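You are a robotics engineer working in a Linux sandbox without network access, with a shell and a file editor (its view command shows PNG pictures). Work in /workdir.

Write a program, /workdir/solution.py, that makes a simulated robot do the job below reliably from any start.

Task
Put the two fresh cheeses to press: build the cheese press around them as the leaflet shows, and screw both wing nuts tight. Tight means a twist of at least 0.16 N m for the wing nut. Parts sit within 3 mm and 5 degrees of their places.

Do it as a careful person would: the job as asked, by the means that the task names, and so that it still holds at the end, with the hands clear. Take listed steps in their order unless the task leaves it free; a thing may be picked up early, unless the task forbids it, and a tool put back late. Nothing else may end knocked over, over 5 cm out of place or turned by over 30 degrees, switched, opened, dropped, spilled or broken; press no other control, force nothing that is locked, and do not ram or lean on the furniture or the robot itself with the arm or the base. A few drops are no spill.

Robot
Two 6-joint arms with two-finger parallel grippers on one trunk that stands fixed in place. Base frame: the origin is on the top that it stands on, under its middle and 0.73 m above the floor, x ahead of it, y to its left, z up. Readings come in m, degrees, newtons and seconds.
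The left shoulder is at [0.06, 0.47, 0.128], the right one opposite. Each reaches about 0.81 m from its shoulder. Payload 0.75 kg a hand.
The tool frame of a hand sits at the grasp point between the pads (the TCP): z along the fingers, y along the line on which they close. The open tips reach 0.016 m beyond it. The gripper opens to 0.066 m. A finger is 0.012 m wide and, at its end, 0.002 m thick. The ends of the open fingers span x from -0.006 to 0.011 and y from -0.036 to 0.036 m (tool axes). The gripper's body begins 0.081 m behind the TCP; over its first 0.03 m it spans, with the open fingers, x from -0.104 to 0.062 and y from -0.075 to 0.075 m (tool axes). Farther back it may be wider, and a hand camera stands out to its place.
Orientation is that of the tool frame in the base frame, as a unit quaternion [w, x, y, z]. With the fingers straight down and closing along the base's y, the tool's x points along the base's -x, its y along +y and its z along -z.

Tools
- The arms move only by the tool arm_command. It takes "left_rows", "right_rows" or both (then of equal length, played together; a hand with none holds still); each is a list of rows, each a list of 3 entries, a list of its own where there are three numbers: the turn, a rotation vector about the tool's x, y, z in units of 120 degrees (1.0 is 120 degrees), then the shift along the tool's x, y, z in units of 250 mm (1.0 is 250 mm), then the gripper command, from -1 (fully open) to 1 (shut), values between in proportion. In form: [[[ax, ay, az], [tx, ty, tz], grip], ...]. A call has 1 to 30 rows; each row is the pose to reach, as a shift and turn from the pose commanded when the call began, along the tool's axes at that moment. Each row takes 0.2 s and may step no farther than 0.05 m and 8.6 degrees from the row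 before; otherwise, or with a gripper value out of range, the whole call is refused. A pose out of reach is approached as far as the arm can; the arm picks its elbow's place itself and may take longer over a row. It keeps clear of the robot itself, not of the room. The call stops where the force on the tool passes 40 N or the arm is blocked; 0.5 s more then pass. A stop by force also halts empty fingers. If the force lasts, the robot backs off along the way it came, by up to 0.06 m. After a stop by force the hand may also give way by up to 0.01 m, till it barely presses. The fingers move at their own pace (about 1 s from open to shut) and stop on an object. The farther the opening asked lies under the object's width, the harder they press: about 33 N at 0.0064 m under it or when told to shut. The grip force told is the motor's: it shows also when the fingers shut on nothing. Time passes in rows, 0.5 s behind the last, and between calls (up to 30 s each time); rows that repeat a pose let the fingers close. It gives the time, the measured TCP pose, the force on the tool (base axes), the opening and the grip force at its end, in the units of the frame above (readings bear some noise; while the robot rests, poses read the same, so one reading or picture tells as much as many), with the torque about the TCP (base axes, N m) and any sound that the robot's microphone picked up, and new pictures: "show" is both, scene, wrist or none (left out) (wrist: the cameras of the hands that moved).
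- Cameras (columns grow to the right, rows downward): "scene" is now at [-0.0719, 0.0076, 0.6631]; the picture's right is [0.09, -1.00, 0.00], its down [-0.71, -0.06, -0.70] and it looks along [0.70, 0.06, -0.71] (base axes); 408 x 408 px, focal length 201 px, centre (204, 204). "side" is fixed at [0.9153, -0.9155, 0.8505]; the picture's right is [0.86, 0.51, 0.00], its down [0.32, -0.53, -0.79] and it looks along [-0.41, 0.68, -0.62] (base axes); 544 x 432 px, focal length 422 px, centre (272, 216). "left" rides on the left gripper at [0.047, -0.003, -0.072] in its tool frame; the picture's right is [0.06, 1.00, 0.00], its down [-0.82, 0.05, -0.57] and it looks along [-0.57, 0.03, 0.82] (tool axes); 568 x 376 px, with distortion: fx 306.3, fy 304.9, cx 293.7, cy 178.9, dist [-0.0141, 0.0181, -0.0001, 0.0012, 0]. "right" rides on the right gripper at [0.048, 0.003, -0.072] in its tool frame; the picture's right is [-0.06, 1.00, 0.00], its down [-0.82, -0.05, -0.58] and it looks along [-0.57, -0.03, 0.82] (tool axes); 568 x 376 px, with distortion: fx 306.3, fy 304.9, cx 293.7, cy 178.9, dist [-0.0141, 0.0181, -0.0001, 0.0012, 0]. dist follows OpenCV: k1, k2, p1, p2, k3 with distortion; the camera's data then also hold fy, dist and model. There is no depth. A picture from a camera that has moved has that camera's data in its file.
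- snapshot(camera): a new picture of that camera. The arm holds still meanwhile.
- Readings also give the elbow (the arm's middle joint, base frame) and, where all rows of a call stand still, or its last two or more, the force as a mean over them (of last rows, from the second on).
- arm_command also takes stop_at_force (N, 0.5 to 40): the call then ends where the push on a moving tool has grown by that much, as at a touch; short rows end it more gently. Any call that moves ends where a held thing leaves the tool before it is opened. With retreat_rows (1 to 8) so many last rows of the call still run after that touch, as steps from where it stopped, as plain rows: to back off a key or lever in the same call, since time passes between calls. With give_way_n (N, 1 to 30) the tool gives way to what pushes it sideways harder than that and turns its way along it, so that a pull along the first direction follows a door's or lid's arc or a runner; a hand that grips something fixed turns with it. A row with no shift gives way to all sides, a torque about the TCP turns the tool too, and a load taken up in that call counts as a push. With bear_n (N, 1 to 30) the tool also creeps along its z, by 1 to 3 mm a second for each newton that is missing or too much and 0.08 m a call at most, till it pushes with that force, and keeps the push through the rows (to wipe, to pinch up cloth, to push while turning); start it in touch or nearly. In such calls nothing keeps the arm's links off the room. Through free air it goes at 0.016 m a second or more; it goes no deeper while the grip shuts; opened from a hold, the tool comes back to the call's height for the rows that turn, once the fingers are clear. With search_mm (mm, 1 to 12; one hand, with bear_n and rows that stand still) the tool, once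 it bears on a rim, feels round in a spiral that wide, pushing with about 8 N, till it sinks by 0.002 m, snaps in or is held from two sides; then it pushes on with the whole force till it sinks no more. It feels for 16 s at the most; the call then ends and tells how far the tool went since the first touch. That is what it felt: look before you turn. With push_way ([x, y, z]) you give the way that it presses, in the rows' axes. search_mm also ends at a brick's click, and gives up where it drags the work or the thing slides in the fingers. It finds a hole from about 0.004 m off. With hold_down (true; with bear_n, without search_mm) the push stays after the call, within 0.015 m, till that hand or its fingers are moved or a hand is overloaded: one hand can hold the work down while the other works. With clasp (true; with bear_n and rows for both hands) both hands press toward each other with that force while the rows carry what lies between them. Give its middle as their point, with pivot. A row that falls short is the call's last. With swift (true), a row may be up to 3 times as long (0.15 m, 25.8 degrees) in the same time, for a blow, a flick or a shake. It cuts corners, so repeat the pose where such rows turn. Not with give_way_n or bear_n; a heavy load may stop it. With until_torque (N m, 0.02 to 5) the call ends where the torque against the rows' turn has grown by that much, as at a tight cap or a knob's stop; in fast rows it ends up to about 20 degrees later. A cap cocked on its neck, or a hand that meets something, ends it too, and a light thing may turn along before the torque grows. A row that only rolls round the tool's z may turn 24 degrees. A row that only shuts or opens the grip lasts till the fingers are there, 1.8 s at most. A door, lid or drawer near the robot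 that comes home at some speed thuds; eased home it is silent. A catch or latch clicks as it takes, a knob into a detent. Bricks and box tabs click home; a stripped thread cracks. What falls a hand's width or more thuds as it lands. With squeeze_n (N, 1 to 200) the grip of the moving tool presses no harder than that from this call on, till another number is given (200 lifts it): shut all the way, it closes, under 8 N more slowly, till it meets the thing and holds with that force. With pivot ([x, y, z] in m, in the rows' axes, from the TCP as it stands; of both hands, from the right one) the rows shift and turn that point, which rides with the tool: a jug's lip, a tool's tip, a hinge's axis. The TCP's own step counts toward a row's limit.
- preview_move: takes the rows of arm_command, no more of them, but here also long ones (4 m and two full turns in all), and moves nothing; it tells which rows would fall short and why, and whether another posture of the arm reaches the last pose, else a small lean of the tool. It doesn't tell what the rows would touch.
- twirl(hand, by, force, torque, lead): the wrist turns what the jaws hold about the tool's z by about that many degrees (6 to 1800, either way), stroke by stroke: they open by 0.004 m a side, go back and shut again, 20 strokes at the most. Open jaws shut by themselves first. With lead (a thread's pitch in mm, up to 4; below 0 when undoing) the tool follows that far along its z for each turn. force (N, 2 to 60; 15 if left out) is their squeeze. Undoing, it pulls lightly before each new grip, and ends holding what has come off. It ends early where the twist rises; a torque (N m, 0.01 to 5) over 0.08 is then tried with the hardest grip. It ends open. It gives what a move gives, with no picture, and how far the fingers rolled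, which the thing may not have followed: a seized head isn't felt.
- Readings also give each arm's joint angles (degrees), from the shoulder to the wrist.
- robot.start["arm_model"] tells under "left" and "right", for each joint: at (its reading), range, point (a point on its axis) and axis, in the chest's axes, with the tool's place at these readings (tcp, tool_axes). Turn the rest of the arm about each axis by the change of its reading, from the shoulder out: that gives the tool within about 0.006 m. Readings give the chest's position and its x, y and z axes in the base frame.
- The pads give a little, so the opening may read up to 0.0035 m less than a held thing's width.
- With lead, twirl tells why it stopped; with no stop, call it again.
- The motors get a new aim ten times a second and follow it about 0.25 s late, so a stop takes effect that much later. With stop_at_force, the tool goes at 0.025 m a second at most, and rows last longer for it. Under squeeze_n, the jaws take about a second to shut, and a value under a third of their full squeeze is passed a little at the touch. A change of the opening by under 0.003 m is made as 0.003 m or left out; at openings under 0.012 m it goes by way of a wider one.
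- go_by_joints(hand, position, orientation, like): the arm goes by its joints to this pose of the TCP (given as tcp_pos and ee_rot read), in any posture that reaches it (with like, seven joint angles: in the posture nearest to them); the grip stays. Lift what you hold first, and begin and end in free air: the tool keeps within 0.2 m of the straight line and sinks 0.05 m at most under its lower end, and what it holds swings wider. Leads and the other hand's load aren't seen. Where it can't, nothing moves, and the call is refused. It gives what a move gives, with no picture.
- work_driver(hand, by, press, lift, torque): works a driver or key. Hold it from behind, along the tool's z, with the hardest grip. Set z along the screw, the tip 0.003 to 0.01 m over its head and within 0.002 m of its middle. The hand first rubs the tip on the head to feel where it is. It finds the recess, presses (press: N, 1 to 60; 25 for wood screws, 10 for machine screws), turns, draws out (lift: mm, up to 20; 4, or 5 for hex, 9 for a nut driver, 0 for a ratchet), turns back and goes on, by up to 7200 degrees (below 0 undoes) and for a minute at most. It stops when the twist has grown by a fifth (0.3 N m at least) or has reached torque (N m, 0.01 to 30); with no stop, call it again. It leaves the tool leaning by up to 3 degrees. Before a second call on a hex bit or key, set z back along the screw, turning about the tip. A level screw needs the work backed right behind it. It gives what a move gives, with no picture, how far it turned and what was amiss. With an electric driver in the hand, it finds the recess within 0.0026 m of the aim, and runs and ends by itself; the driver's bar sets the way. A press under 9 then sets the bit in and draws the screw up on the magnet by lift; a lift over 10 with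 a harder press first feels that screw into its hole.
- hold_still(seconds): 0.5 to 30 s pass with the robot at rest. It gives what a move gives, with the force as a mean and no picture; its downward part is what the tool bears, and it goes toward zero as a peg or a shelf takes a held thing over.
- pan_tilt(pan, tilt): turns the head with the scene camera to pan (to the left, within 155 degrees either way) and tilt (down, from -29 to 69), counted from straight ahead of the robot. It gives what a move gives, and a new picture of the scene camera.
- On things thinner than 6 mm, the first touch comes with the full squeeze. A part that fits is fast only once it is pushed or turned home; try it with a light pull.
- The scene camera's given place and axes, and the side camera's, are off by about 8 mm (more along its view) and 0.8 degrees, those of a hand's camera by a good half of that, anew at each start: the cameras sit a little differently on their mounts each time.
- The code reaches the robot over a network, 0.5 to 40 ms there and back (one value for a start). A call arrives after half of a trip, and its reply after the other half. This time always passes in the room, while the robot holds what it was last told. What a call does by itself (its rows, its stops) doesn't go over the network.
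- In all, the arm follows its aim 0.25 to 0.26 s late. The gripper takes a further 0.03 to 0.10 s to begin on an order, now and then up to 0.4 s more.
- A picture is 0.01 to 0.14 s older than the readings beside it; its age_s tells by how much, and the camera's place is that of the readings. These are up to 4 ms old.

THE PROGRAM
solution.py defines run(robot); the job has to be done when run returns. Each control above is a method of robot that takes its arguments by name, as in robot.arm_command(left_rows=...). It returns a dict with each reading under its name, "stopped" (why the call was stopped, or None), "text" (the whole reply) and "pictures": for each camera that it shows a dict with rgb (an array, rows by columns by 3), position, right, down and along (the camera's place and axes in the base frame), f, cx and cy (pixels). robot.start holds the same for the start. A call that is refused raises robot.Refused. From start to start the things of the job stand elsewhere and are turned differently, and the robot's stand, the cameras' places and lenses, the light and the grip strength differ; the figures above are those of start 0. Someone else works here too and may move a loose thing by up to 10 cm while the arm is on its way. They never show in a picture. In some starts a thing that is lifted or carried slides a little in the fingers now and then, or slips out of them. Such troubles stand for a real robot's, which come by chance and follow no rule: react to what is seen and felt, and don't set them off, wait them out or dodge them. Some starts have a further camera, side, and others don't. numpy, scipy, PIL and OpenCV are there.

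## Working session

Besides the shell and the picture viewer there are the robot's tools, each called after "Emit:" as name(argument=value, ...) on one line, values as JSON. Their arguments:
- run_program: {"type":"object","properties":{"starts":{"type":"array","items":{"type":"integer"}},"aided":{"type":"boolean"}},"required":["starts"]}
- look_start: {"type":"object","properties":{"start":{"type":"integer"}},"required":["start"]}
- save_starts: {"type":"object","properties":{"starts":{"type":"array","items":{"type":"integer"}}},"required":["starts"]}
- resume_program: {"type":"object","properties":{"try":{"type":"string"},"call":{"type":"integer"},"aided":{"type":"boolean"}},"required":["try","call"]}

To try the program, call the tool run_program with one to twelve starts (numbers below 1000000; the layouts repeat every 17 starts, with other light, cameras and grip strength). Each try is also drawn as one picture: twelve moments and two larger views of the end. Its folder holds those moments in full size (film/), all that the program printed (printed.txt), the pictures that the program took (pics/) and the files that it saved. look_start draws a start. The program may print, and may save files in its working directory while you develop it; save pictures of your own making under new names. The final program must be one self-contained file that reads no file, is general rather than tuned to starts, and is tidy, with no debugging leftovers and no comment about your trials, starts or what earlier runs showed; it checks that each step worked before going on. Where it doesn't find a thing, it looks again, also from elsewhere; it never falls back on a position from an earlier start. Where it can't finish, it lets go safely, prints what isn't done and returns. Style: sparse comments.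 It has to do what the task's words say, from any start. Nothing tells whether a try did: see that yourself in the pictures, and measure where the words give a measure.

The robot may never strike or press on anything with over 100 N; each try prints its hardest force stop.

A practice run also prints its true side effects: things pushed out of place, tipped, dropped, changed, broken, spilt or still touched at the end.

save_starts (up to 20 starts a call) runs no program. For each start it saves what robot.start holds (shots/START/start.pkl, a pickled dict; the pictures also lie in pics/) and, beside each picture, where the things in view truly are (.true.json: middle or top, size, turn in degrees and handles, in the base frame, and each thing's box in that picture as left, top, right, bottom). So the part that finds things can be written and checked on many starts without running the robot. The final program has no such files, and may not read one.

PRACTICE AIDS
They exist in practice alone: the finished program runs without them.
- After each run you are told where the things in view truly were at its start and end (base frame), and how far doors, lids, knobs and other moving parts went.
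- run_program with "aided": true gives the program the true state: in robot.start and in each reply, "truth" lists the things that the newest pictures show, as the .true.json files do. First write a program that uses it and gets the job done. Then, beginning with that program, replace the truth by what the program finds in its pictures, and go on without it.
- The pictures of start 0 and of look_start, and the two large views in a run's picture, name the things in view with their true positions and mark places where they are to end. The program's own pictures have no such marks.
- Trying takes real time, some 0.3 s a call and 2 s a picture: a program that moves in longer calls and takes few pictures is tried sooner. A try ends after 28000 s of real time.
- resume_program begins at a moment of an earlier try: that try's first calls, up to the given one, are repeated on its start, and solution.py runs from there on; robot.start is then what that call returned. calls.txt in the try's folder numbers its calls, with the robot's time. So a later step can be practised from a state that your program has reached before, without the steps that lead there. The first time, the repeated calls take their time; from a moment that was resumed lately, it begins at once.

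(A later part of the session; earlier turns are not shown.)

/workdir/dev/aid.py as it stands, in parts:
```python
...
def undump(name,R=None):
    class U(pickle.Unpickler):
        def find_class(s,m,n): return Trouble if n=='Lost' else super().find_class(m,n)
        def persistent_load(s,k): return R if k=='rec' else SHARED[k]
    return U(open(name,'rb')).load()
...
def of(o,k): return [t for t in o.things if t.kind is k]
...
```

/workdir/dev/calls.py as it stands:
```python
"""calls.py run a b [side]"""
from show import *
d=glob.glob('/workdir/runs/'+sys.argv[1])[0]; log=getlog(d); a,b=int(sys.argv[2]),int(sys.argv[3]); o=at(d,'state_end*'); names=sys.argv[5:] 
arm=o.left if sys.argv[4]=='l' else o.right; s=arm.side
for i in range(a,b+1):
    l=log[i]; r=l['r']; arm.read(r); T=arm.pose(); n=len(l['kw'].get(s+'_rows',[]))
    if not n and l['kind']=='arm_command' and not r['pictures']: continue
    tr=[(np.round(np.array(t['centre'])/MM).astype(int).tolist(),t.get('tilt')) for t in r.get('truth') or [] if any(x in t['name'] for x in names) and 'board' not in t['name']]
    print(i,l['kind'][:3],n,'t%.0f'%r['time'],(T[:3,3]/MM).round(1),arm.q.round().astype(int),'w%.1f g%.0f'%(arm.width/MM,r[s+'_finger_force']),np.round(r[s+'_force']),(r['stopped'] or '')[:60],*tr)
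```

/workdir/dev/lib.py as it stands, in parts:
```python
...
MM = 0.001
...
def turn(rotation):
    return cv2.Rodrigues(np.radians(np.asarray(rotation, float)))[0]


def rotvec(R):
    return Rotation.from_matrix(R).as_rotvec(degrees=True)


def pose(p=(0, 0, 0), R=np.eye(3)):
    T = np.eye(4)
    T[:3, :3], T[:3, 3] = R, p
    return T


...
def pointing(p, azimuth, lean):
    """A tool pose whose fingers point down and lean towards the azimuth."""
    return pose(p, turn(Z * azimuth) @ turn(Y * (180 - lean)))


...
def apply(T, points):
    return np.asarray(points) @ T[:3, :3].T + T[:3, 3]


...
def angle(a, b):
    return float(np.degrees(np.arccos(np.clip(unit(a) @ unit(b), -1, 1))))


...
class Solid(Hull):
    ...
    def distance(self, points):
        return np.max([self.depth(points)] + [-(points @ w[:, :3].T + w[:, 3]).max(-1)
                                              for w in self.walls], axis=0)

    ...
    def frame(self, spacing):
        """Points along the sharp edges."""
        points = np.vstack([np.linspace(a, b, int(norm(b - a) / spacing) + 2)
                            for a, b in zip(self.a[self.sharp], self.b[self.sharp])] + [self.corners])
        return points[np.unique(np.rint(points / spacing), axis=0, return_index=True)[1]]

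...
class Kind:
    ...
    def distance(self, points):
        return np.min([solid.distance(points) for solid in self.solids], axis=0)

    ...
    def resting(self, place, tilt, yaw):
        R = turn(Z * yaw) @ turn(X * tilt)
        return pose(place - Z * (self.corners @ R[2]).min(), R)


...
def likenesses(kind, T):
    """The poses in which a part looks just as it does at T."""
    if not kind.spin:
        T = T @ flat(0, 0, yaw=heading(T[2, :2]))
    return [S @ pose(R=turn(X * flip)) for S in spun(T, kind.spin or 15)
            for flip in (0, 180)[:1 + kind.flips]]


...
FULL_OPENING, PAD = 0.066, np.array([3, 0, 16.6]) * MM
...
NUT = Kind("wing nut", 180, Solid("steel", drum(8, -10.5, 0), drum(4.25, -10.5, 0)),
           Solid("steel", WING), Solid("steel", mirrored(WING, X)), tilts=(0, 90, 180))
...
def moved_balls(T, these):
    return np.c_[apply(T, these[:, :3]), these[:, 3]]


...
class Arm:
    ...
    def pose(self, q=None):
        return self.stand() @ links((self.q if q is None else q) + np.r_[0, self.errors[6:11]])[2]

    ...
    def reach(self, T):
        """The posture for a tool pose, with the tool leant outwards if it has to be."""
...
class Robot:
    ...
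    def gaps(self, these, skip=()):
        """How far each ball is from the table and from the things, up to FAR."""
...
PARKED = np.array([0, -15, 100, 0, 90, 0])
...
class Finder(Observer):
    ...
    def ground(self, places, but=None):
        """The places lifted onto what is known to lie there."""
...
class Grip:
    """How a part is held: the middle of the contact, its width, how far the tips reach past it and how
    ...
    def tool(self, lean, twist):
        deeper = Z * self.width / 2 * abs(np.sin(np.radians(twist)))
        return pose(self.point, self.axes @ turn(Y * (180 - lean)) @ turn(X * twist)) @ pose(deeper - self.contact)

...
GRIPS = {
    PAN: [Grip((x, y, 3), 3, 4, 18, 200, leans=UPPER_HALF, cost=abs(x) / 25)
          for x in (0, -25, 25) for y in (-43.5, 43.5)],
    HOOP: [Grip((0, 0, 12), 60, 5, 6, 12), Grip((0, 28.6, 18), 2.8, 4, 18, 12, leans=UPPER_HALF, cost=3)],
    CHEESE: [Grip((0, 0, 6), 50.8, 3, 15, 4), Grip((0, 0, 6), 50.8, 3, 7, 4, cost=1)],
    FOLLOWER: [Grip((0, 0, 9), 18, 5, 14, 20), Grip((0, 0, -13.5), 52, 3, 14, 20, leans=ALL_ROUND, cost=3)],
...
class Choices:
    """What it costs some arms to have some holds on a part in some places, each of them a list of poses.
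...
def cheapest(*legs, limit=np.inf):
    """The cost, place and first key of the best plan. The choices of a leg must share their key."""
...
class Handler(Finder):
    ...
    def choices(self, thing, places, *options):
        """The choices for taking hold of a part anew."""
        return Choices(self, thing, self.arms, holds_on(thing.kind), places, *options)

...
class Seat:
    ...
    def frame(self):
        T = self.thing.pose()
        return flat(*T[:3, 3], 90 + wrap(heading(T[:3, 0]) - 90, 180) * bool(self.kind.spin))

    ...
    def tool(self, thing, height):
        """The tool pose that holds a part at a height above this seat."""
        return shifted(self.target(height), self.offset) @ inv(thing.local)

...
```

```bash
cd /workdir/runs; for s in 143 150 152; do echo "######## $s"; awk '/^== 13 /{f=1} f' 051_start$s/notes.txt | grep -vE "^ +(base|look|shifted|hold|stroke|z )" | cut -c1-150 | head -90; done
```

```text
######## 143
== 13 wing nut call 394
   inspect 0.73 1
   direct 5.88 right
   approach 0.73 [-0. -0.  0. -0.  0.  0.]
   approach 0.68 [-0.  -0.   0.  -0.1  0.1  0. ]
   width 39.2
   picked [-0.3 -0.3  0.4  7.   0.5 -1.2]
   hover [ 0.3 -0.2  4.9  0.1 -0.1  0. ] [ 59.  46.  36.   5.  57. 158.]
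   ! 414 stopped in row 4 (right hand): the held thing left the tool; the commanded pose is now the measured one []
dev/lib.py", line 944, in send call 414
   RECOVER stopped in row 4 (right hand): the held thing left the tool; the commanded pose is now the measured one
   in seat? 0.15 0.1
   candidate wing nut [318.7  23.5  10.2] 88.8 0.54 0.6 0.69
   candidate wing nut [430.1 106.5  28. ] 92.99 0.42 0.21 0.46
   candidate wing nut [380.4 109.6  28.5] 90.04 0.24 0.1 0.27
   candidate wing nut [431.8  32.2  35.6] 155.25 0.36 0.31 0.42
   candidate wing nut [426.5  52.1 117.5] 89.43 0.14 0.15 0.18
   verify 0.93 0.85 [317.6  21.5   7.6]
== 13 wing nut call 430
   inspect 0.69 1
   direct inf False
ev/lib.py", line 1619, in plan call 431
   RECOVER a wing nut lies where no hand can get at it
   candidate wing nut [317.8  21.    8.4] 88.31 0.62 0.64 0.78
   verify 0.99 0.81 [317.1  20.9   8.1]
== 13 wing nut call 438
   inspect 0.72 1
   direct inf False
ev/lib.py", line 1619, in plan call 439
   RECOVER a wing nut lies where no hand can get at it
   candidate wing nut [317.4  21.2   9.1] 93.07 0.64 0.53 0.77
   verify 0.99 0.82 [317.1  20.7   9.5]
== 13 wing nut call 448
   inspect 0.72 1
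   direct inf False
ev/lib.py", line 1619, in plan call 449
   RECOVER a wing nut lies where no hand can get at it
   candidate wing nut [317.6  20.8   8.5] 93.13 0.67 0.54 0.8
   verify 1.0 0.82 [317.4  20.9   9. ]
== 13 wing nut call 458
   inspect 0.70 1
   direct inf False
ev/lib.py", line 1619, in plan call 459
   RECOVER a wing nut lies where no hand can get at it
   candidate wing nut [317.9  21.1   8.8] 87.73 0.64 0.62 0.79
   verify 0.97 0.81 [317.3  20.8   8.3]
== 13 wing nut call 467
   inspect 0.69 1
   direct inf False
ev/lib.py", line 1619, in plan call 468
   RECOVER a wing nut lies where no hand can get at it
   candidate wing nut [317.7  20.9   8.4] 93.44 0.67 0.57 0.81
   verify 0.97 0.83 [317.2  20.9   8.7]
== 13 wing nut call 477
   inspect 0.71 1
   direct inf False
ev/lib.py", line 1619, in plan call 478
   RECOVER a wing nut lies where no hand can get at it
   candidate wing nut [317.6  21.1   8.9] 93.48 0.68 0.53 0.8
   verify 0.99 0.84 [317.4  20.8   9.1]
== 13 wing nut call 487
   inspect 0.73 1
   direct inf False
ev/lib.py", line 1619, in plan call 488
   RECOVER a wing nut lies where no hand can get at it
   candidate wing nut [317.7  21.1   8.9] 93.45 0.66 0.56 0.8
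   verify 0.97 0.83 [317.2  21.    9.4]
== 13 wing nut call 497
   inspect 0.73 1
   direct inf False
ev/lib.py", line 1619, in plan call 498
   RECOVER a wing nut lies where no hand can get at it
   candidate wing nut [317.7  21.1   8.8] 94.26 0.67 0.53 0.8
   verify 0.98 0.82 [317.6  20.9   9.1]
== 13 wing nut call 506
   inspect 0.71 1
   direct inf False
ev/lib.py", line 1619, in plan call 507
   RECOVER a wing nut lies where no hand can get at it
   candidate wing nut [317.7  20.9   9. ] 92.5 0.68 0.54 0.81
   verify 0.95 0.84 [317.4  21.    9.1]
== 13 wing nut call 516
   inspect 0.75 1
   direct inf False
ev/lib.py", line 1619, in plan call 517
   RECOVER a wing nut lies where no hand can get at it
   candidate wing nut [317.7  21.    8.9] 93.06 0.68 0.53 0.81
   verify 0.97 0.84 [317.3  20.8   9.2]
== 13 wing nut call 525
   inspect 0.71 1
######## 150
== 13 wing nut call 468
   inspect 0.63 1
   direct 6.89 right
   approach 0.52 [ 0.  -0.  -0.  -0.1  0.  -0. ]
   approach 0.55 [ 0.  -0.  -0.  -0.  -0.1  0. ]
   width 10.8
   picked [ 0.2 -0.  -1.1 -0.1  0.8  0.7]
   hover [-0.2 -0.5  2.8 -0.1  0.2 -0.2] [ 64.  35.  65.  -3.  23. 143.]
   probe 0.0 [-0.6  0.1 -2.4  0.  -0.1  0.1]
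   aside 0.4 above -1.2
   confirm 0.66 0.66 aside 0.6 height 0.3 [-0.6 -0.1  0.3  0.  -0.  -0.7] [-0.6 -0.1  0.3  0.4 -0.1 -0.7]
   took 90s cpu 7s
== 13 wing nut call 496
   approach 0.68 [ 0.1  0.1 -0.  -0.   0.   0. ]
   approach 0.68 [0.1 0.1 0.  0.  0.  0. ]
   took 300s cpu 7s
== 14 wing nut call 596
   inspect 0.51 1
   direct inf False
   staged 10.65 right 2 [ 384. -432.    9.]
   approach 0.65 [-0. -0.  0.  0. -0.  0.]
   approach 0.50 [-0.  -0.   0.   0.1 -0.1  0. ]
   width 10.4
   picked [ 0.2 -0.2  0.   0.3  0.3 -1.2]
   set down 0.71 [ 384. -432.    9.] [2.1 0.8 0.3 2.9 3.7 2. ]
   took 66s cpu 12s
== 14 wing nut call 613
   inspect 0.52 1
   direct 9.36 right
   approach 0.48 [-0.  -0.1  0.2 -0.1  0.1 -0.1]
   approach 0.55 [-0.  -0.1  0.3 -0.3  0.2 -0.3]
   width 10.8
   picked [ 0.1  0.1  0.6 -0.2  2.5  0.4]
   ! 623 stopped in row 22 (right hand): the held thing left the tool; the commanded pose is now the measured one []
dev/lib.py", line 944, in send call 623
   RECOVER stopped in row 22 (right hand): the held thing left the tool; the commanded pose is now the measured one
   in seat? 0.23 0.2
   candidate wing nut [294.   59.6  25.8] 30.04 0.71 0.47 0.82
   verify 0.71 0.78 [293.9  59.4  26. ]
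== 14 wing nut call 637
   inspect 0.58 1
   direct inf False
ev/lib.py", line 1619, in plan call 638
   RECOVER a wing nut lies where no hand can get at it
   candidate wing nut [370.2 132.4 119.9] 0.3 0.26 0.22 0.32
   candidate wing nut [368.8  25.4 122.3] 177.2 0.54 0.06 0.53
   candidate wing nut [360.1  45.5 119.6] 4.53 0.31 -0.01 0.28
   candidate wing nut [352.4 -11.6 123.5] 0.63 0.56 0.19 0.55
   candidate wing nut [313.6 -30.4  30. ] 89.98 0.24 0.13 0.28
   verify 0.25 0.38 [350.6  -6.9  62.8]
   candidate wing nut [373.8 140.  120.9] 179.57 0.32 0.08 0.31
   candidate wing nut [368.6  25.5 122.3] 177.1 0.26 0.06 0.25
   candidate wing nut [363.   51.4 120.4] 0.38 0.18 0.02 0.18
   candidate wing nut [360.8 109.4 118.4] 90.09 0.17 0.02 0.17
   candidate wing nut [378.5 -22.5 119.7] 179.68 0.36 0.02 0.36
   candidate wing nut [375.6  -9.7  68.4] 39.7 0.36 -0.16 0.28
   candidate wing nut [302.9 -41.9  34.5] 0.33 0.18 -0.01 0.18
   candidate wing nut [367.3 126.6  75.8] 47.01 0.36 0.01 0.33
   candidate wing nut [348.2  81.5 117.7] 90.08 0.15 0.03 0.16
   candidate wing nut [375.5  48.5  72.3] 27.49 0.3 -0.01 0.27
   candidate wing nut [364.4 141.2  72.6] 7.73 0.37 0.17 0.33
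   candidate wing nut [365.9 395.6   7.3] 90.0 0.19 0.15 0.21
   candidate wing nut [317.9 -29.7  32.7] 179.85 0.19 0.06 0.21
   candidate wing nut [323.9 169.6  31.3] 179.39 0.17 0.03 0.18
   candidate wing nut [354.8 112.9 118.8] 0.23 0.22 0.01 0.22
   candidate wing nut [366.1 137.9  71. ] 2.89 0.32 0.17 0.34
   candidate wing nut [317.9 -29.   32.5] 179.93 0.2 0.06 0.22
   candidate wing nut [352.9  99.7 118.8] 0.46 0.22 0.1 0.25
   candidate wing nut [ 396.6 -560.8   10.5] 0.13 0.23 0.13 0.26
   candidate wing nut [264.9 -92.8   3.8] 94.42 0.42 0.63 0.43
   candidate wing nut [ 645.9 -338.5   20. ] 0.1 0.17 0.0 0.17
   candidate wing nut [ 594.  -338.5   20.4] 0.1 0.14 0.0 0.14
   candidate wing nut [ 643.1 -287.6   20.6] 179.98 0.14 0.0 0.14
   candidate wing nut [ 592.2 -292.4   20.6] 0.05 0.11 0.0 0.11
   candidate wing nut [ 643.9 -236.6   20.6] 179.96 0.16 0.0 0.16
   candidate wing nut [ 590.5 -238.6   20.6] 0.08 0.12 0.0 0.12
== 14 wing nut call 678
   candidate wing nut [365.1 124.5  68.7] 19.45 0.28 -0.0 0.25
   candidate wing nut [358.8  14.5 121.4] 0.21 0.4 0.09 0.43
   candidate wing nut [367.3  55.2 118.9] 92.01 0.45 -0.01 0.42
   candidate wing nut [293.5  56.2  16.1] 164.62 0.54 0.42 0.53
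   candidate wing nut [378.6 -13.3 121.7] 179.81 0.47 0.04 0.48
   verify 0.75 0.69 [294.5  59.3  25.5]
   inspect 0.65 1
   direct inf False
ev/lib.py", line 1619, in plan call 683
   RECOVER a wing nut lies where no hand can get at it
   candidate wing nut [349.1 139.8 119.8] 179.75 0.24 0.14 0.28
   candidate wing nut [375.6  17.8 122.8] 173.29 0.39 0.22 0.42
   candidate wing nut [367.2  33.6 122.6] 176.06 0.47 0.12 0.47
######## 152
== 13 wing nut call 413
   inspect 0.68 1
   direct 8.28 right
   approach 0.67 [-0. -0.  0. -0. -0.  0.]
   approach 0.54 [-0. -0.  0. -0. -0.  0.]
   width 10.8
   picked [-0.9 -1.8 -0.8  4.9  0.6  5.2]
   hover [-0.3 -0.1  2.1 -0.1  0.2  0.1] [55. 33. 70. 42. 24. 87.]
   probe 0.0 [-0.5  0.4 -2.7  0.1  0.4  0.1]
   aside 0.4 above -1.4
   confirm 0.71 0.71 aside 0.3 height -0.0 [-0.2  0.2 -0.   0.1 -0.1 -1.4] [-0.2  0.2 -0.   0.4 -0.4 -1.5]
   took 79s cpu 9s
== 13 wing nut call 437
   approach 0.67 [ 0.   0.  -0.1  0.   0.   0. ]
   approach 0.65 [ 0.   0.  -0.1  0.   0.   0.1]
   took 404s cpu 8s
== 14 wing nut call 570
   inspect 0.64 1
   direct inf False
   staged 15.88 right 2 [ 336.  -192.    10.1]
   approach 0.55 [-0.  -0.   0.  -0.  -0.2 -0.1]
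   approach 0.54 [ 0.  -0.   0.  -0.  -0.4 -0.1]
   width 2.8
ev/lib.py", line 1646, in pick call 580
   RECOVER a wing nut is not where it should be
   candidate wing nut [ 665.9 -259.3   16.3] 162.43 0.67 0.41 0.67
   candidate wing nut [ 631.1 -141.8   18.1] 89.95 0.17 0.1 0.2
   candidate wing nut [ 597.  -159.5   20.1] 0.0 0.17 0.03 0.18
   candidate wing nut [ 807.6 -260.6   14.8] 35.54 0.41 0.16 0.43
   candidate wing nut [ 665.6 -249.7   18.7] 74.97 0.32 0.28 0.37
   candidate wing nut [ 653.5 -346.1   20.4] 0.09 0.15 0.0 0.15
   candidate wing nut [ 578.8 -345.8   17.5] 89.96 0.13 0.0 0.13
   candidate wing nut [ 666.  -283.5   19.6] 0.02 0.2 0.01 0.2
   candidate wing nut [ 587.3 -285.5   20.7] 0.02 0.1 0.0 0.1
   candidate wing nut [ 665.9 -259.3   16.3] 162.54 0.67 0.41 0.67
   candidate wing nut [ 593.3 -248.1   20. ] 0.11 0.12 0.0 0.12
   verify 0.93 0.75 [ 665.7 -259.2   16.7]
== 14 wing nut call 591
   inspect 0.73 1
   direct inf False
ev/lib.py", line 1619, in plan call 592
   RECOVER a wing nut lies where no hand can get at it
   candidate wing nut [ 666.  -259.7   16.5] 162.86 0.7 0.39 0.71
   verify 0.92 0.77 [ 666.  -260.    16.5]
== 14 wing nut call 602
   inspect 0.76 1
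   direct inf False
ev/lib.py", line 1619, in plan call 603
   RECOVER a wing nut lies where no hand can get at it
   candidate wing nut [ 666.2 -260.1   17.6] 162.4 0.74 0.41 0.78
   verify 0.9 0.82 [ 666.1 -260.5   17.6]
== 14 wing nut call 613
   inspect 0.71 1
   direct inf False
ev/lib.py", line 1619, in plan call 614
   RECOVER a wing nut lies where no hand can get at it
   candidate wing nut [ 666.6 -259.7   17.9] 163.14 0.72 0.42 0.77
   verify 0.93 0.84 [ 666.3 -260.3   18.2]
== 14 wing nut call 624
   inspect 0.75 1
   direct inf False
ev/lib.py", line 1619, in plan call 625
   RECOVER a wing nut lies where no hand can get at it
   candidate wing nut [ 666.5 -259.5   18.1] 163.12 0.74 0.39 0.78
   verify 0.84 0.82 [ 666.4 -260.1   18.3]
== 14 wing nut call 635
   inspect 0.76 1
   direct inf False
ev/lib.py", line 1619, in plan call 636
   RECOVER a wing nut lies where no hand can get at it
   candidate wing nut [ 666.5 -260.1   19.1] 163.19 0.68 0.39 0.69
   candidate wing nut [ 619.7 -157.3   17.6] 90.02 0.14 0.05 0.15
   candidate wing nut [ 671.6 -231.8   14. ] 43.55 0.33 0.16 0.29
   candidate wing nut [ 671.7 -219.5    7.6] 89.97 0.25 0.15 0.22
   candidate wing nut [ 642.6 -138.1   18. ] 89.9 0.16 0.04 0.18
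   candidate wing nut [ 647.8 -344.8   17.2] 90.06 0.19 0.0 0.19
   candidate wing nut [ 585.2 -348.6   20.2] 0.03 0.12 0.0 0.12
   candidate wing nut [ 656.7 -285.2   20.5] 0.29 0.19 -0.02 0.18
   candidate wing nut [ 584.6 -296.    19.9] 179.89 0.11 0.0 0.11
   candidate wing nut [ 666.5 -260.1   19.1] 162.91 0.69 0.39 0.69
   candidate wing nut [ 599.  -244.8   17.8] 90.0 0.11 0.0 0.11
   verify 0.92 0.83 [ 666.8 -259.8   18.7]
== 14 wing nut call 646
   inspect 0.70 1
   direct inf False
ev/lib.py", line 1619, in plan call 647
   RECOVER a wing nut lies where no hand can get at it
   candidate wing nut [ 666.9 -258.9   18.7] 163.17 0.71 0.39 0.72
   verify 0.86 0.76 [ 667.4 -259.    18. ]
== 14 wing nut call 657
```

```bash
cd /workdir/dev; export OMP_NUM_THREADS=1 OPENBLAS_NUM_THREADS=1; cat show.py; ls ../runs/051_start1{43,50,52}/trouble* | xargs -n1 basename | tr '\n' ' '; ls ../runs/051_start143/pics | tail -5; ls ../runs/051_start143/film
```

```text
"""show.py run start trouble_call call,call.. : the views of some calls under the belief at a trouble"""
from aid import *
import sys
def getlog(d):
    L=pickle.load(open(d+'/log.pkl','rb')); return {i+L.get('first',0):l for i,l in enumerate(L['log'])}
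def at(d,name):
    x=undump(glob.glob(f'{d}/{name}')[0]); return x[0] if isinstance(x,tuple) else x
def views_of(o,log,calls):
    V=[]
    for i in calls:
        l=log[i]
        for a in o.arms: a.read(l['r'])
        for a in o.arms:
            if a.side in l['r']['pictures']: V.append(View(l['r']['pictures'][a.side],a,o.other(a))); V[-1].call=i; V[-1].truth=l['r'].get('truth'); V[-1].qs=[a.q for a in o.arms]
    return V
def pic(o,v,S=1):
    for a,q in zip(o.arms,v.qs): a.q=q
    it=[(t.kind,t.pose()) for t in o.things if t.kind not in (LEAFLET,UNSEEN)]
    im=draw(v,it,2); return cv2.resize(im,None,fx=S/2,fy=S/2,interpolation=cv2.INTER_AREA)
if __name__=='__main__':
    ims=[];lab=[]
    for spec in sys.argv[1:]:
        run,name,calls=spec.split(':'); d=glob.glob('/workdir/runs/'+run)[0]; o=at(d,name+'*'); log=getlog(d); a,b=map(int,calls.split('-'))
        for v in views_of(o,log,range(a,b+1)): ims.append(pic(o,v)); lab.append(f'{run[-3:]} {v.call} {v.arm.side[0]} {v.q.round().astype(int)}')
    mont(ims,3 if len(ims)>4 else 2,'m.png',labels=lab)
trouble_183.pkl trouble_414.pkl trouble_431.pkl trouble_439.pkl trouble_449.pkl trouble_459.pkl trouble_468.pkl trouble_478.pkl trouble_488.pkl trouble_498.pkl trouble_507.pkl trouble_517.pkl trouble_201.pkl trouble_349.pkl trouble_623.pkl trouble_638.pkl trouble_683.pkl trouble_692.pkl trouble_737.pkl trouble_746.pkl trouble_790.pkl trouble_802.pkl trouble_811.pkl trouble_350.pkl trouble_580.pkl trouble_592.pkl trouble_603.pkl trouble_614.pkl trouble_625.pkl trouble_636.pkl trouble_647.pkl trouble_658.pkl trouble_669.pkl trouble_680.pkl trouble_691.pkl 582_left.png
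583_left.json
583_left.png
584_left.json
584_left.png
00_0s.png
01_45s.png
02_119s.png
03_194s.png
04_274s.png
05_385s.png
06_533s.png
07_735s.png
08_960s.png
09_1181s.png
10_1386s.png
11_1573s.png
```

View /workdir/runs/051_start143/film.png

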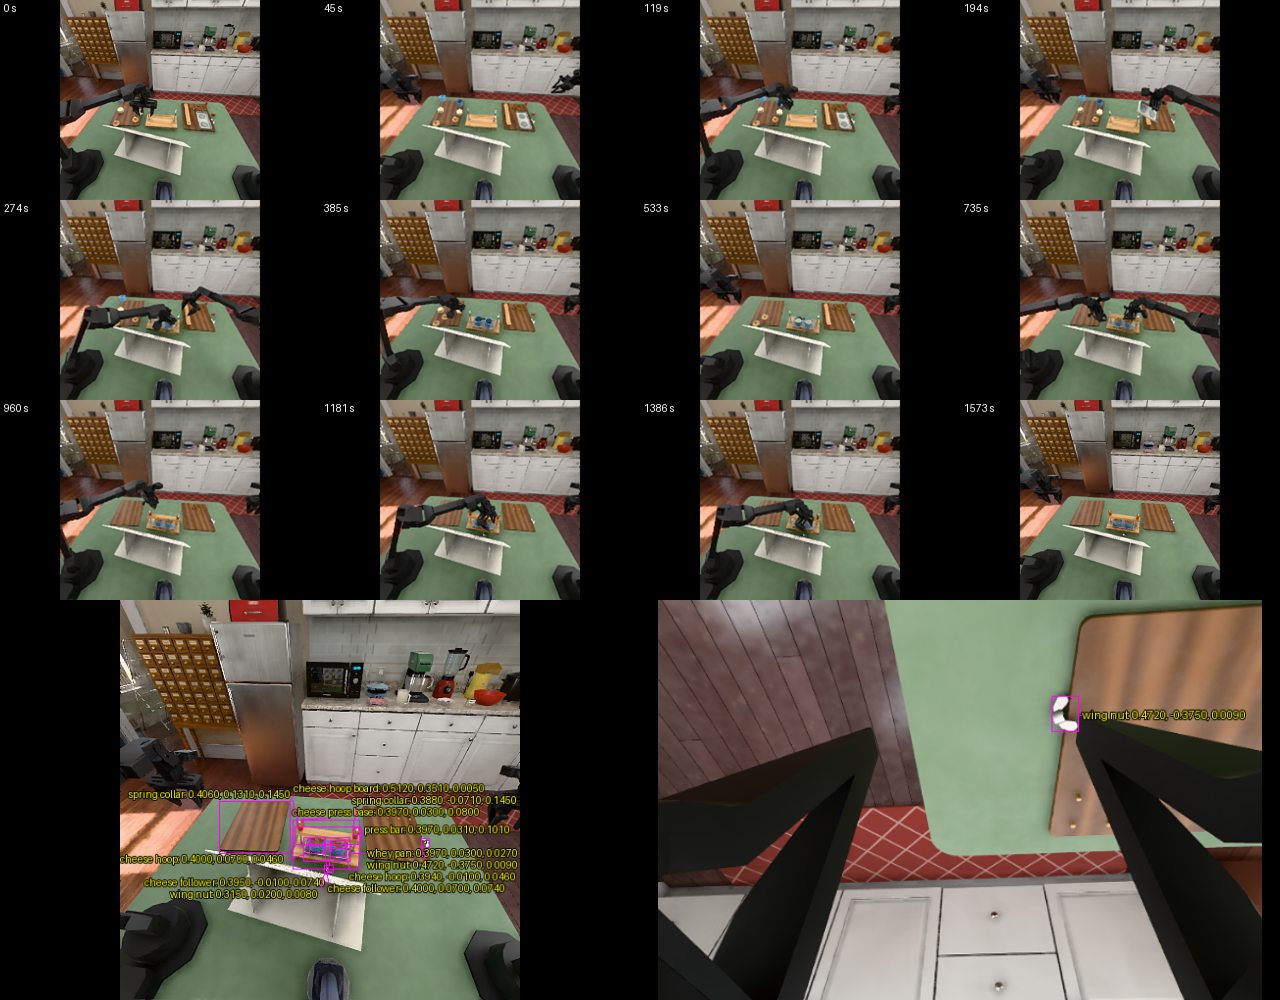

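```bash
cd /workdir/dev; export OMP_NUM_THREADS=1 OPENBLAS_NUM_THREADS=1; python show.py "051*143:trouble_431:429-431" "051*150:trouble_638:636-638" "051*152:trouble_580:571-580" 2>&1 | tail -3; python calls.py 051*143 406 416 r wing | cut -c1-220;  python calls.py 051*152 570 582 r wing | cut -c1-220
```

```text
406 arm 7 t1091 [ 588.  -235.9   74.9] [  34   33   82  -45   47 -114] w39.2 g26 [-1. -0. -1.]  ([472, -375, 9], 82) ([593, -237, 64], 0)
407 arm 24 t1097 [533.  -28.7 146.2] [ 47  39  54 -17  54  32] w39.2 g25 [-4. -3. -2.]  ([472, -375, 9], 82) ([537, -26, 135], 77)
408 arm 23 t1102 [403.9 124.9 205.6] [ 58  48  29   7  62 158] w39.2 g25 [0. 2. 0.]  ([472, -375, 9], 82) ([404, 132, 196], 1)
409 arm 6 t1105 [404.  124.8 186. ] [ 58  47  34   6  59 158] w39.2 g25 [1. 2. 0.]  ([472, -375, 9], 82) ([404, 132, 176], 1)
410 arm 0 t1109 [404.  124.6 186.5] [ 58  47  33   6  59 158] w39.2 g26 [ 0.  1. -0.]  ([472, -375, 9], 82) ([404, 132, 177], 1)
411 arm 1 t1110 [404.  124.6 186.5] [ 58  47  33   6  59 158] w39.2 g26 [ 1.  1. -0.]  ([472, -375, 9], 82) ([404, 132, 177], 1)
412 arm 5 t1113 [406.1 123.7 181. ] [ 59  46  36   5  57 158] w39.2 g26 [ 1.  1. -1.]  ([472, -375, 9], 82) ([406, 131, 171], 1)
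413 arm 5 t1114 [405.7 124.7 186.5] [ 59  46  36   5  57 158] w39.2 g25 [1. 2. 0.]  ([472, -375, 9], 82) ([406, 132, 177], 1)
414 arm 8 t1116 [404.5 124.  179.4] [ 59  46  37   5  56 158] w23.4 g0 [ 0.  1. -0.] stopped in row 4 (right hand): the held thing left the tool; ([472, -375, 9], 82) ([323, 58, 23], 135)
415 arm 3 t1117 [404.9 124.8 180.1] [ 59  46  37   5  56 158] w0.0 g24 [1. 2. 0.]  ([472, -375, 9], 82) ([315, 20, 8], 90)
416 go_ 0 t1117 [404.9 124.8 180.1] [ 59  46  37   5  56 158] w0.0 g25 [1. 1. 1.]  ([472, -375, 9], 82) ([315, 20, 8], 90)
572 arm 3 t1342 [ 358.2 -471.   265.5] [  0 -15 100   0  90   0] w66.0 g0 [-0. -0.  0.]  ([667, -250, 17], 90) ([415, 130, 162], 0)
573 arm 15 t1345 [ 588.6 -282.9   55.3] [20 28 90  1 33 -1] w66.0 g0 [1. 0. 1.]  ([667, -250, 17], 90) ([415, 130, 162], 0)
574 arm 3 t1349 [ 588.4 -281.2   55.4] [20 28 90  2 33 -1] w21.8 g0 [-0.  0. -0.]  ([667, -250, 17], 90) ([415, 130, 162], 0)
575 arm 15 t1352 [ 634.3 -244.8  102.2] [ 26  47  44 -15  74  86] w21.8 g0 [ 1.  0. -1.]  ([667, -250, 17], 90) ([415, 130, 162], 0)
576 arm 8 t1355 [ 647.6 -248.4   64.7] [ 26  51  44 -15  70  86] w21.8 g0 [ 2.  1. -0.]  ([667, -250, 17], 90) ([415, 130, 162], 0)
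577 arm 7 t1357 [ 658.2 -249.6   37.1] [ 25  55  42 -15  68  86] w21.8 g0 [ 3.  2. -0.]  ([667, -250, 17], 90) ([415, 130, 162], 0)
578 arm 5 t1358 [ 657.7 -251.2   35. ] [ 25  55  42 -15  67  86] w21.8 g0 [1. 1. 2.]  ([667, -250, 17], 90) ([415, 130, 162], 0)
579 arm 5 t1360 [ 658.1 -252.5   36.7] [ 25  55  42 -15  68  86] w21.8 g0 [2. 1. 0.]  ([667, -250, 17], 90) ([415, 130, 162], 0)
580 arm 3 t1362 [ 657.2 -252.3   35. ] [ 25  55  42 -15  68  86] w2.8 g30 [ 2.  0. -0.]  ([663, -258, 20], 147) ([415, 130, 162], 0)
581 go_ 0 t1363 [ 657.2 -252.3   35.1] [ 25  55  42 -15  68  86] w2.8 g30 [ 2.  1. -0.]  ([663, -258, 20], 147) ([415, 130, 162], 0)
```

View /workdir/dev/m.png

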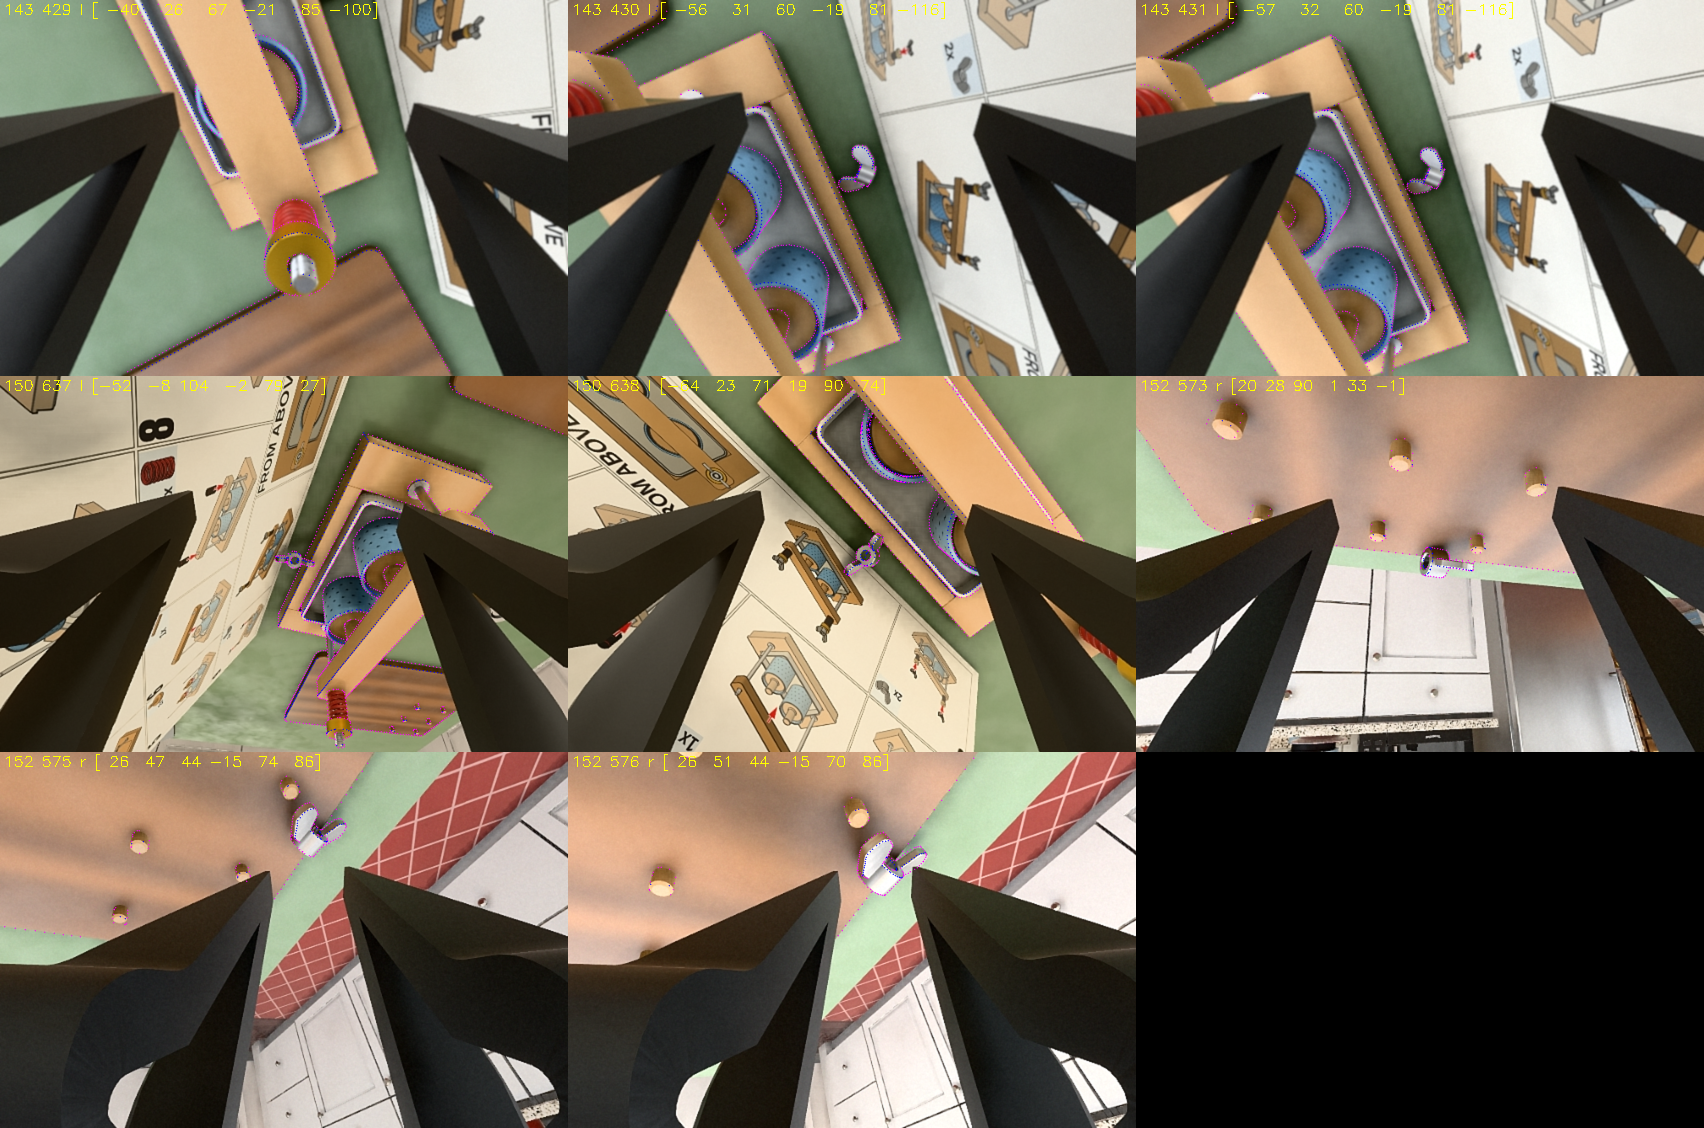

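```bash
cd /workdir/runs; for d in 048_start* 051_start*; do echo "$d: $(awk '/^== /{k=$3} /RECOVER/{if ($0!~/no hand can/) printf "%s(%s) ", k, ($0~/left the tool/?"slip":$0~/not where/?"lost":$NF)}' $d/notes.txt)"; done; cat ../dev/t47.py
```

```text
048_start136: cheese(seat) cheese(moved) cheese(lost) wing(lost) 
048_start137: collar(held) 
048_start138: spring(moved) spring(moved) 
048_start139: wing(slip) 
048_start140: 
048_start142: follower(slip) follower(slip) follower(seat) collar(held) 
048_start144: 
048_start145: collar(slip) collar(slip) 
051_start141: spring(slip) spring(moved) spring(lost) wing(slip) 
051_start143: follower(lost) wing(slip) 
051_start146: wing(lost) 
051_start147: bar(in) bar(arrived) bar(in) bar(reach) 
051_start148: hoop(slip) hoop(lost) wing(lost) 
051_start149: 
051_start150: follower(slip) spring(held) wing(slip) 
051_start151: 
051_start152: collar(held) wing(lost) 
from aid import *
from off import loadcal
import sys,lib
def setup(n):
    o,views,TT=loadcal(n,Job); D=pickle.load(open(f'cal/{n}.pkl','rb'))
    for t in o.things:
        if t.kind not in (TRAY,BASE): o.lay(t,t.pose())
    tr=min(of(o,TRAY),key=lambda t:t.pose()[1,3]); o.add(PEGS,tr.pose(),doubt(1,.1,.1,.5)); o.add(LEAFLET,pose(*D['leaflet']),doubt(2,.1,.1,1))
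    for a in o.arms: a.q=PARKED.astype(float); a.width=.066
    return o
if __name__=='__main__':
  lib.note=lambda *a:None
  for n in map(int,sys.argv[1:]):
    o=setup(n); b=of(o,BASE)[0]; P=o.base_places(b); t0=time.time(); out=[f'{n} {(P[0][:2,3]*1000).round()} {heading(P[0][:3,0]):.0f}']
    try:
        way=[b.pose()]+o.carriage(b,P[0])+[P[0]]; out[0]+=' lift %.0f/%d'%(way[-2][2,3]/MM,len(way))
        for a in o.arms: o.rod_hold(a,b,way)
    except Trouble as t: out.append(str(t))
    b.local=P[0]; o.seats[0].thing=b
    for s in o.seats[1:]:
        t=min([t for t in of(o,s.kind) if t.parent is None],key=lambda t:norm(t.pose()[:3,3]-s.pose()[:3,3])); txt=s.kind.name[-3:]; T0=t.pose(); T00=T0
        for k in range(4):
            log=[]; lib.note=lambda *a:log.append(a)
            try:
                arm,grip,G,straight=o.plan(t,s); gi=GRIPS[t.kind].index(grip)
                txt+=f' {log[-1][1]:.1f}{arm.side[0]}{gi or ""}'
                T0=t.pose()
                if straight: break
                t.parent=arm; t.local=inv(G); arm.grip=grip; q=arm.q; arm.q=arm.solve(T0@G); T1=o.staging(t,s); arm.q=q; t.parent=None; t.local=T1
            except Trouble as e: txt+=f' FAIL{(T0[:3,3]*1000).round()}t{angle(T0[:3,2],Z):.0f} {e}'; break
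        o.put(t,s.parent.thing,s.pose(),doubt(1,1,1,1)); s.thing=t; out.append(txt)
    print('|'.join(out),'%.0fs'%(time.time()-t0),flush=True)
```

```bash
cd /workdir/dev; export OMP_NUM_THREADS=1 OPENBLAS_NUM_THREADS=1; cat > t87.py <<'F'
from show import *
import lib
def rough_holds(kind, T):
    cloud = np.random.default_rng(0).uniform(-1, 1, (15000, 3)) * kind.half
    cloud, holds = cloud[kind.distance(cloud) < 0], []
    for solid, yaw, lean, twist, depth in product(kind.solids, range(0, 360, 15), range(-60, 61, 15), (0, -20, 20), (4, 1.5)):
        axes = T[:3, :3].T @ pointing(Z, yaw, lean)[:3, :3] @ turn(X * twist)
        x, y, z = ((cloud - solid.centre) @ axes).T / MM
        pinched, passed = [y[(z < depth + margin) & (np.abs(x) < 5 + margin + (depth - z) / 3)] for margin in (-1, 2)]
        if len(pinched):
            middle, width = (pinched.max() + pinched.min()) / 2, np.ptp(pinched)
            slope = 2 * np.abs(passed - middle).max() - width
            if width + slope < 60:
                holds += Grip(solid.centre / MM + axes[:, 1] * middle, width, depth, slope + 6, GRIPS[kind][0].squeeze,
                              rotvec(axes), [180], cost=slope / 3 + abs(twist) / 15 + 3 / depth).holds
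    return holds
def describe(c,key):
    arm,grip,G=c.keys[key]; tool=c.pose(0,key)@G
    return f'{arm.side} w{grip.width/MM:.0f} o{grip.opening/MM:.0f} d{(PAD-grip.contact)[2]/MM:.1f} lean{angle(tool[:3,2],-Z):.0f} twist{90-angle(tool[:3,1],Z):.0f} q{arm.reach(tool).round()} checks {c.checked.sum()}'
if __name__=='__main__':
  for run,name in (('051*143','trouble_431'),('051*150','trouble_638'),('051*152','trouble_592')):
    o,t=undump(glob.glob(f'/workdir/runs/{run}/{name}*')[0]); th=t if isinstance(t,Thing) else getattr(t,'thing',None)
    n=min([t for t in of(o,NUT) if t.parent is None],key=lambda t:t.pose()[0,3] if '152' not in run else -t.pose()[0,3]); o.whim=np.zeros((3,3))
    for a in o.arms: a.q=PARKED.astype(float)
    t0=time.time(); H=rough_holds(NUT,n.pose()); t1=time.time()
    c=Choices(o,n,o.arms,H,[[n.pose()]],0.03); cost,_,key=cheapest([c])
    print(run,n.pose()[:3,3].round(3),len(H),'%.1fs %.1fs'%(t1-t0,time.time()-t1),cost,key is not None and describe(c,key),c.checked.sum(),np.isfinite(c.costs).sum())
F
python t87.py
```

```text
051*143 [0.32 0.02 0.01] 3884 0.7s 0.8s 1.92824387550354 right w31 o38 d4.0 lean0 twist0 q[63. 46. 57.  0. 77. 78.] checks 107 107 2341
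051*150 [0.29 0.06 0.03] 3858 0.7s 1.0s 1.8482509851455688 left w17 o26 d4.0 lean0 twist-0 q[-61.  30.  83.  -0.  65. -62.] checks 127 127 3787
051*152 [ 0.67 -0.26  0.02] 3888 0.7s 0.2s 2.3642895221710205 right w16 o22 d4.0 lean45 twist0 q[ 31.  51.  59. -48.  56. -96.] checks 15 15 933
```

```bash
cd /workdir/dev; export OMP_NUM_THREADS=1 OPENBLAS_NUM_THREADS=1; cat > t88.py <<'F'
from t87 import *
import sys
lib.note=lambda *a:None
rng=np.random.default_rng(int(sys.argv[1]))
for run in sys.argv[2:]:
    f=sorted(glob.glob(f'/workdir/runs/{run}/state_13_*'))[0]; o=undump(f); o.whim=np.zeros((3,3))
    for a in o.arms: a.q=PARKED.astype(float); a.width=.066
    n=[t for t in of(o,NUT) if t.parent is None][0]; B=o.seats[0].frame(); out=[]
    for kind in (NUT,COLLAR,SPRING):
      n.kind=kind; k=0
      while k<12:
        p=apply(B,[rng.uniform(-.16,.16),rng.uniform(-.11,.11),0]); 
        keep=o.things; o.things=[t for t in keep if t.kind is not BAR]; g=o.ground(np.array([p*[1,1,0]]),n)[0]; o.things=keep
        T=kind.resting(g+Z*.3*MM,rng.choice(kind.tilts[:2]+(90,)),rng.uniform(0,360)); n.local=T
        if o.gaps(moved_balls(T,kind.balls),[n]).min()<-0.1*MM: continue
        k+=1; t0=time.time()
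        c=o.choices(n,[likenesses(kind,T)]); a=cheapest([c])[0]; b=0
        if not np.isfinite(a):
            c=Choices(o,n,o.arms,rough_holds(kind,T),[[T]],0.03); b=cheapest([c])[0]
            out.append(f'{kind.name[-3:]}{(apply(inv(B),T[:3,3])*1000).round().astype(int)}t{angle(T[:3,2],Z):.0f}:{b:.1f}({time.time()-t0:.0f}s)')
    print(run,*out,flush=True)
F
(python t88.py 0 "051*143" "051*150" "051*146" "051*147" > a.txt & python t88.py 1 "051*152" "051*149" "051*148" "048*145" > b.txt; wait); cat a.txt b.txt
```

```text
051*143 nut[-141  -36   11]t0:2.8(5s) nut[ 26 -44  44]t90:6.9(10s) lar[-30  90  12]t90:1.5(8s) lar[103 -19  34]t90:5.7(12s) lar[79 79 12]t90:1.6(7s) lar[-33  90  12]t90:1.6(8s) ing[-137    0   10]t90:1.8(5s)
051*150 ing[139 -13  10]t90:1.6(5s)
051*146 nut[ 67 -59  30]t90:4.2(7s) nut[ -8 -77  10]t0:9.1(15s) lar[84 78 12]t90:4.8(16s) lar[-77 -56  27]t0:inf(7s) lar[-57 -76  12]t90:inf(13s) lar[-22 -44  48]t90:inf(14s) lar[-43 -92  12]t90:inf(12s) ing[ 49 -70  15]t0:inf(26s) ing[-39  47  32]t90:inf(13s)
051*147 lar[53 50 27]t0:inf(11s) lar[  1 -27  32]t90:inf(18s) lar[115  -9  34]t90:3.1(6s) lar[-69  59  34]t90:2.5(10s) ing[ 78 -66  15]t0:inf(29s) ing[129  67   9]t90:5.5(11s) ing[-103   -4   32]t90:2.7(5s)
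051*152 lar[-86  75   5]t0:inf(8s)
051*149
051*148 nut[119  81  11]t0:4.8(12s) ing[-58  80  10]t90:1.5(7s) ing[-122  -62   10]t90:1.4(3s)
048*145 lar[ 14 -28  25]t0:inf(5s) lar[-96 -52  35]t90:3.1(3s) ing[53 78 10]t90:1.6(5s) ing[-10 -91  10]t90:5.4(4s)
```

```bash
cd /workdir/dev; export OMP_NUM_THREADS=1 OPENBLAS_NUM_THREADS=1; cat > t89.py <<'F'
from t87 import *
import sys
lib.note=lambda *a:None
def holds2(kind, T, leans, twists, depths, play):
    cloud = np.random.default_rng(0).uniform(-1, 1, (15000, 3)) * kind.half
    cloud, holds = cloud[kind.distance(cloud) < 0], []
    for solid, yaw, lean, twist, depth in product(kind.solids, range(0, 360, 15), leans, twists, depths):
        axes = T[:3, :3].T @ pointing(Z, yaw, lean)[:3, :3] @ turn(X * twist)
        x, y, z = ((cloud - solid.centre) @ axes).T / MM
        pinched, passed = [y[(z < depth + margin) & (np.abs(x) < 5 + margin + (depth - z) / 3)] for margin in (-1, 2)]
        if len(pinched):
            middle, width = (pinched.max() + pinched.min()) / 2, np.ptp(pinched)
            slope = 2 * np.abs(passed - middle).max() - width
            if width + slope < 60:
                holds += Grip(solid.centre / MM + axes[:, 1] * middle, width, depth, slope + play, GRIPS[kind][0].squeeze,
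                              rotvec(axes), [180], cost=slope / 3 + abs(twist) / 15 + 3 / depth).holds
    return holds
cases={'a':[('051*146',COLLAR,(-77,-56,27),0),('051*146',COLLAR,(-57,-76,12),90),('051*146',COLLAR,(-43,-92,12),90),('051*146',SPRING,(49,-70,15),0),('051*146',SPRING,(-39,47,32),90)],
'b':[('051*147',COLLAR,(53,50,27),0),('051*147',SPRING,(78,-66,15),0),('051*152',COLLAR,(-86,75,5),0),('048*145',COLLAR,(14,-28,25),0)]}[sys.argv[1]]
for run,kind,p,tilt in cases:
    f=sorted(glob.glob(f'/workdir/runs/{run}/state_13_*'))[0]; o=undump(f); o.whim=np.zeros((3,3))
    for a in o.arms: a.q=PARKED.astype(float); a.width=.066
    n=[t for t in of(o,NUT) if t.parent is None][0]; B=o.seats[0].frame(); n.kind=kind
    T=n.local=B@pose(np.array(p)*MM,turn(X*tilt)); out=[]
    for name,args,lee in (('now',(range(-60,61,15),(0,-20,20),(4,1.5),6),0),('fine',(range(-70,71,10),(0,-12,12,-24,24,-36,36),(4,1.5),6),0),('lee',(range(-60,61,15),(0,-20,20),(4,1.5),6),2*MM)):
        t0=time.time(); c=Choices(o,n,o.arms,holds2(kind,T,*args),[[T]],0.03,leeway=lee); cost,_,key=cheapest([c])
        out.append(f'   {name} {cost:.1f} {time.time()-t0:.0f}s {key is not None and describe(c,key)} {c.checked.sum()}/{np.isfinite(c.costs).sum()}')
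    print(run,kind.name,p,(T[:3,3]*1000).round(),'gap %.1f'%(o.gaps(moved_balls(T,kind.balls),[n]).min()/MM),*out,sep=' ',flush=True)
F
(python t89.py a > a.txt & python t89.py b > b.txt; wait); cat a.txt b.txt | sed 's/   /\n   /g'
```

```text
051*146 collar (-77, -56, 27) [ 433. -136.
   28.] gap -0.2
    now inf 2s False 182/0
    fine inf 4s False 320/0
    lee inf 8s False 1018/0
051*146 collar (-57, -76, 12) [ 453. -116.
   13.] gap 0.7
    now inf 8s False 919/0
    fine inf 25s False 2970/0
    lee inf 8s False 919/0
051*146 collar (-43, -92, 12) [ 469. -102.
   13.] gap 0.7
    now inf 7s False 835/0
    fine 9.5 24s left w19 o28 d1.5 lean52 twist-27 q[-43.  62.  41. -53.  52.  41.] checks 2706 2706/21
    lee inf 7s False 835/0
051*146 spring (49, -70, 15) [449. -10.  16.] gap 0.5
    now inf 8s False 914/0
    fine 7.7 28s left w28 o38 d1.5 lean37 twist-35 q[-39.  51.  55. -40.  65.  10.] checks 3021 3021/188
    lee 6.7 8s left w25 o33 d4.0 lean20 twist-20 q[-44.  57.  39. -20.  76. -25.] checks 885 885/30
051*146 spring (-39, 47, 32) [330. -96.  33.] gap 1.5
    now inf 7s False 820/0
    fine inf 21s False 2498/0
    lee 2.1 1s right w19 o25 d4.0 lean15 twist0 q[ 59.  23.  96. -15.  56.  72.] checks 73 73/1327
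051*147 collar (53, 50, 27) [310.
   9.  28.] gap -0.7
    now inf 3s False 307/0
    fine inf 6s False 561/0
    lee 4.2 8s left w24 o30 d1.5 lean0 twist0 q[-62.  39.  67.
   0.  74. -59.] checks 1037 1037/533
051*147 spring (78, -66, 15) [428.  18.  16.] gap 0.2
    now inf 8s False 1039/0
    fine 6.8 24s right w30 o40 d4.0 lean36 twist36 q[42. 48. 60. 39. 61. 11.] checks 2928 2928/659
    lee inf 8s False 1039/0
051*152 collar (-86, 75, 5) [329. -60.
   5.] gap 0.4
    now inf 2s False 244/0
    fine inf 5s False 445/0
    lee 4.0 6s right w24 o30 d1.5 lean0 twist0 q[57. 34. 80.  0. 66. 42.] checks 739 739/721
048*145 collar (14, -28, 25) [457.  24.  26.] gap -1.3
    now inf 1s False 114/0
    fine inf 4s False 185/0
    lee inf 8s False 879/0
```

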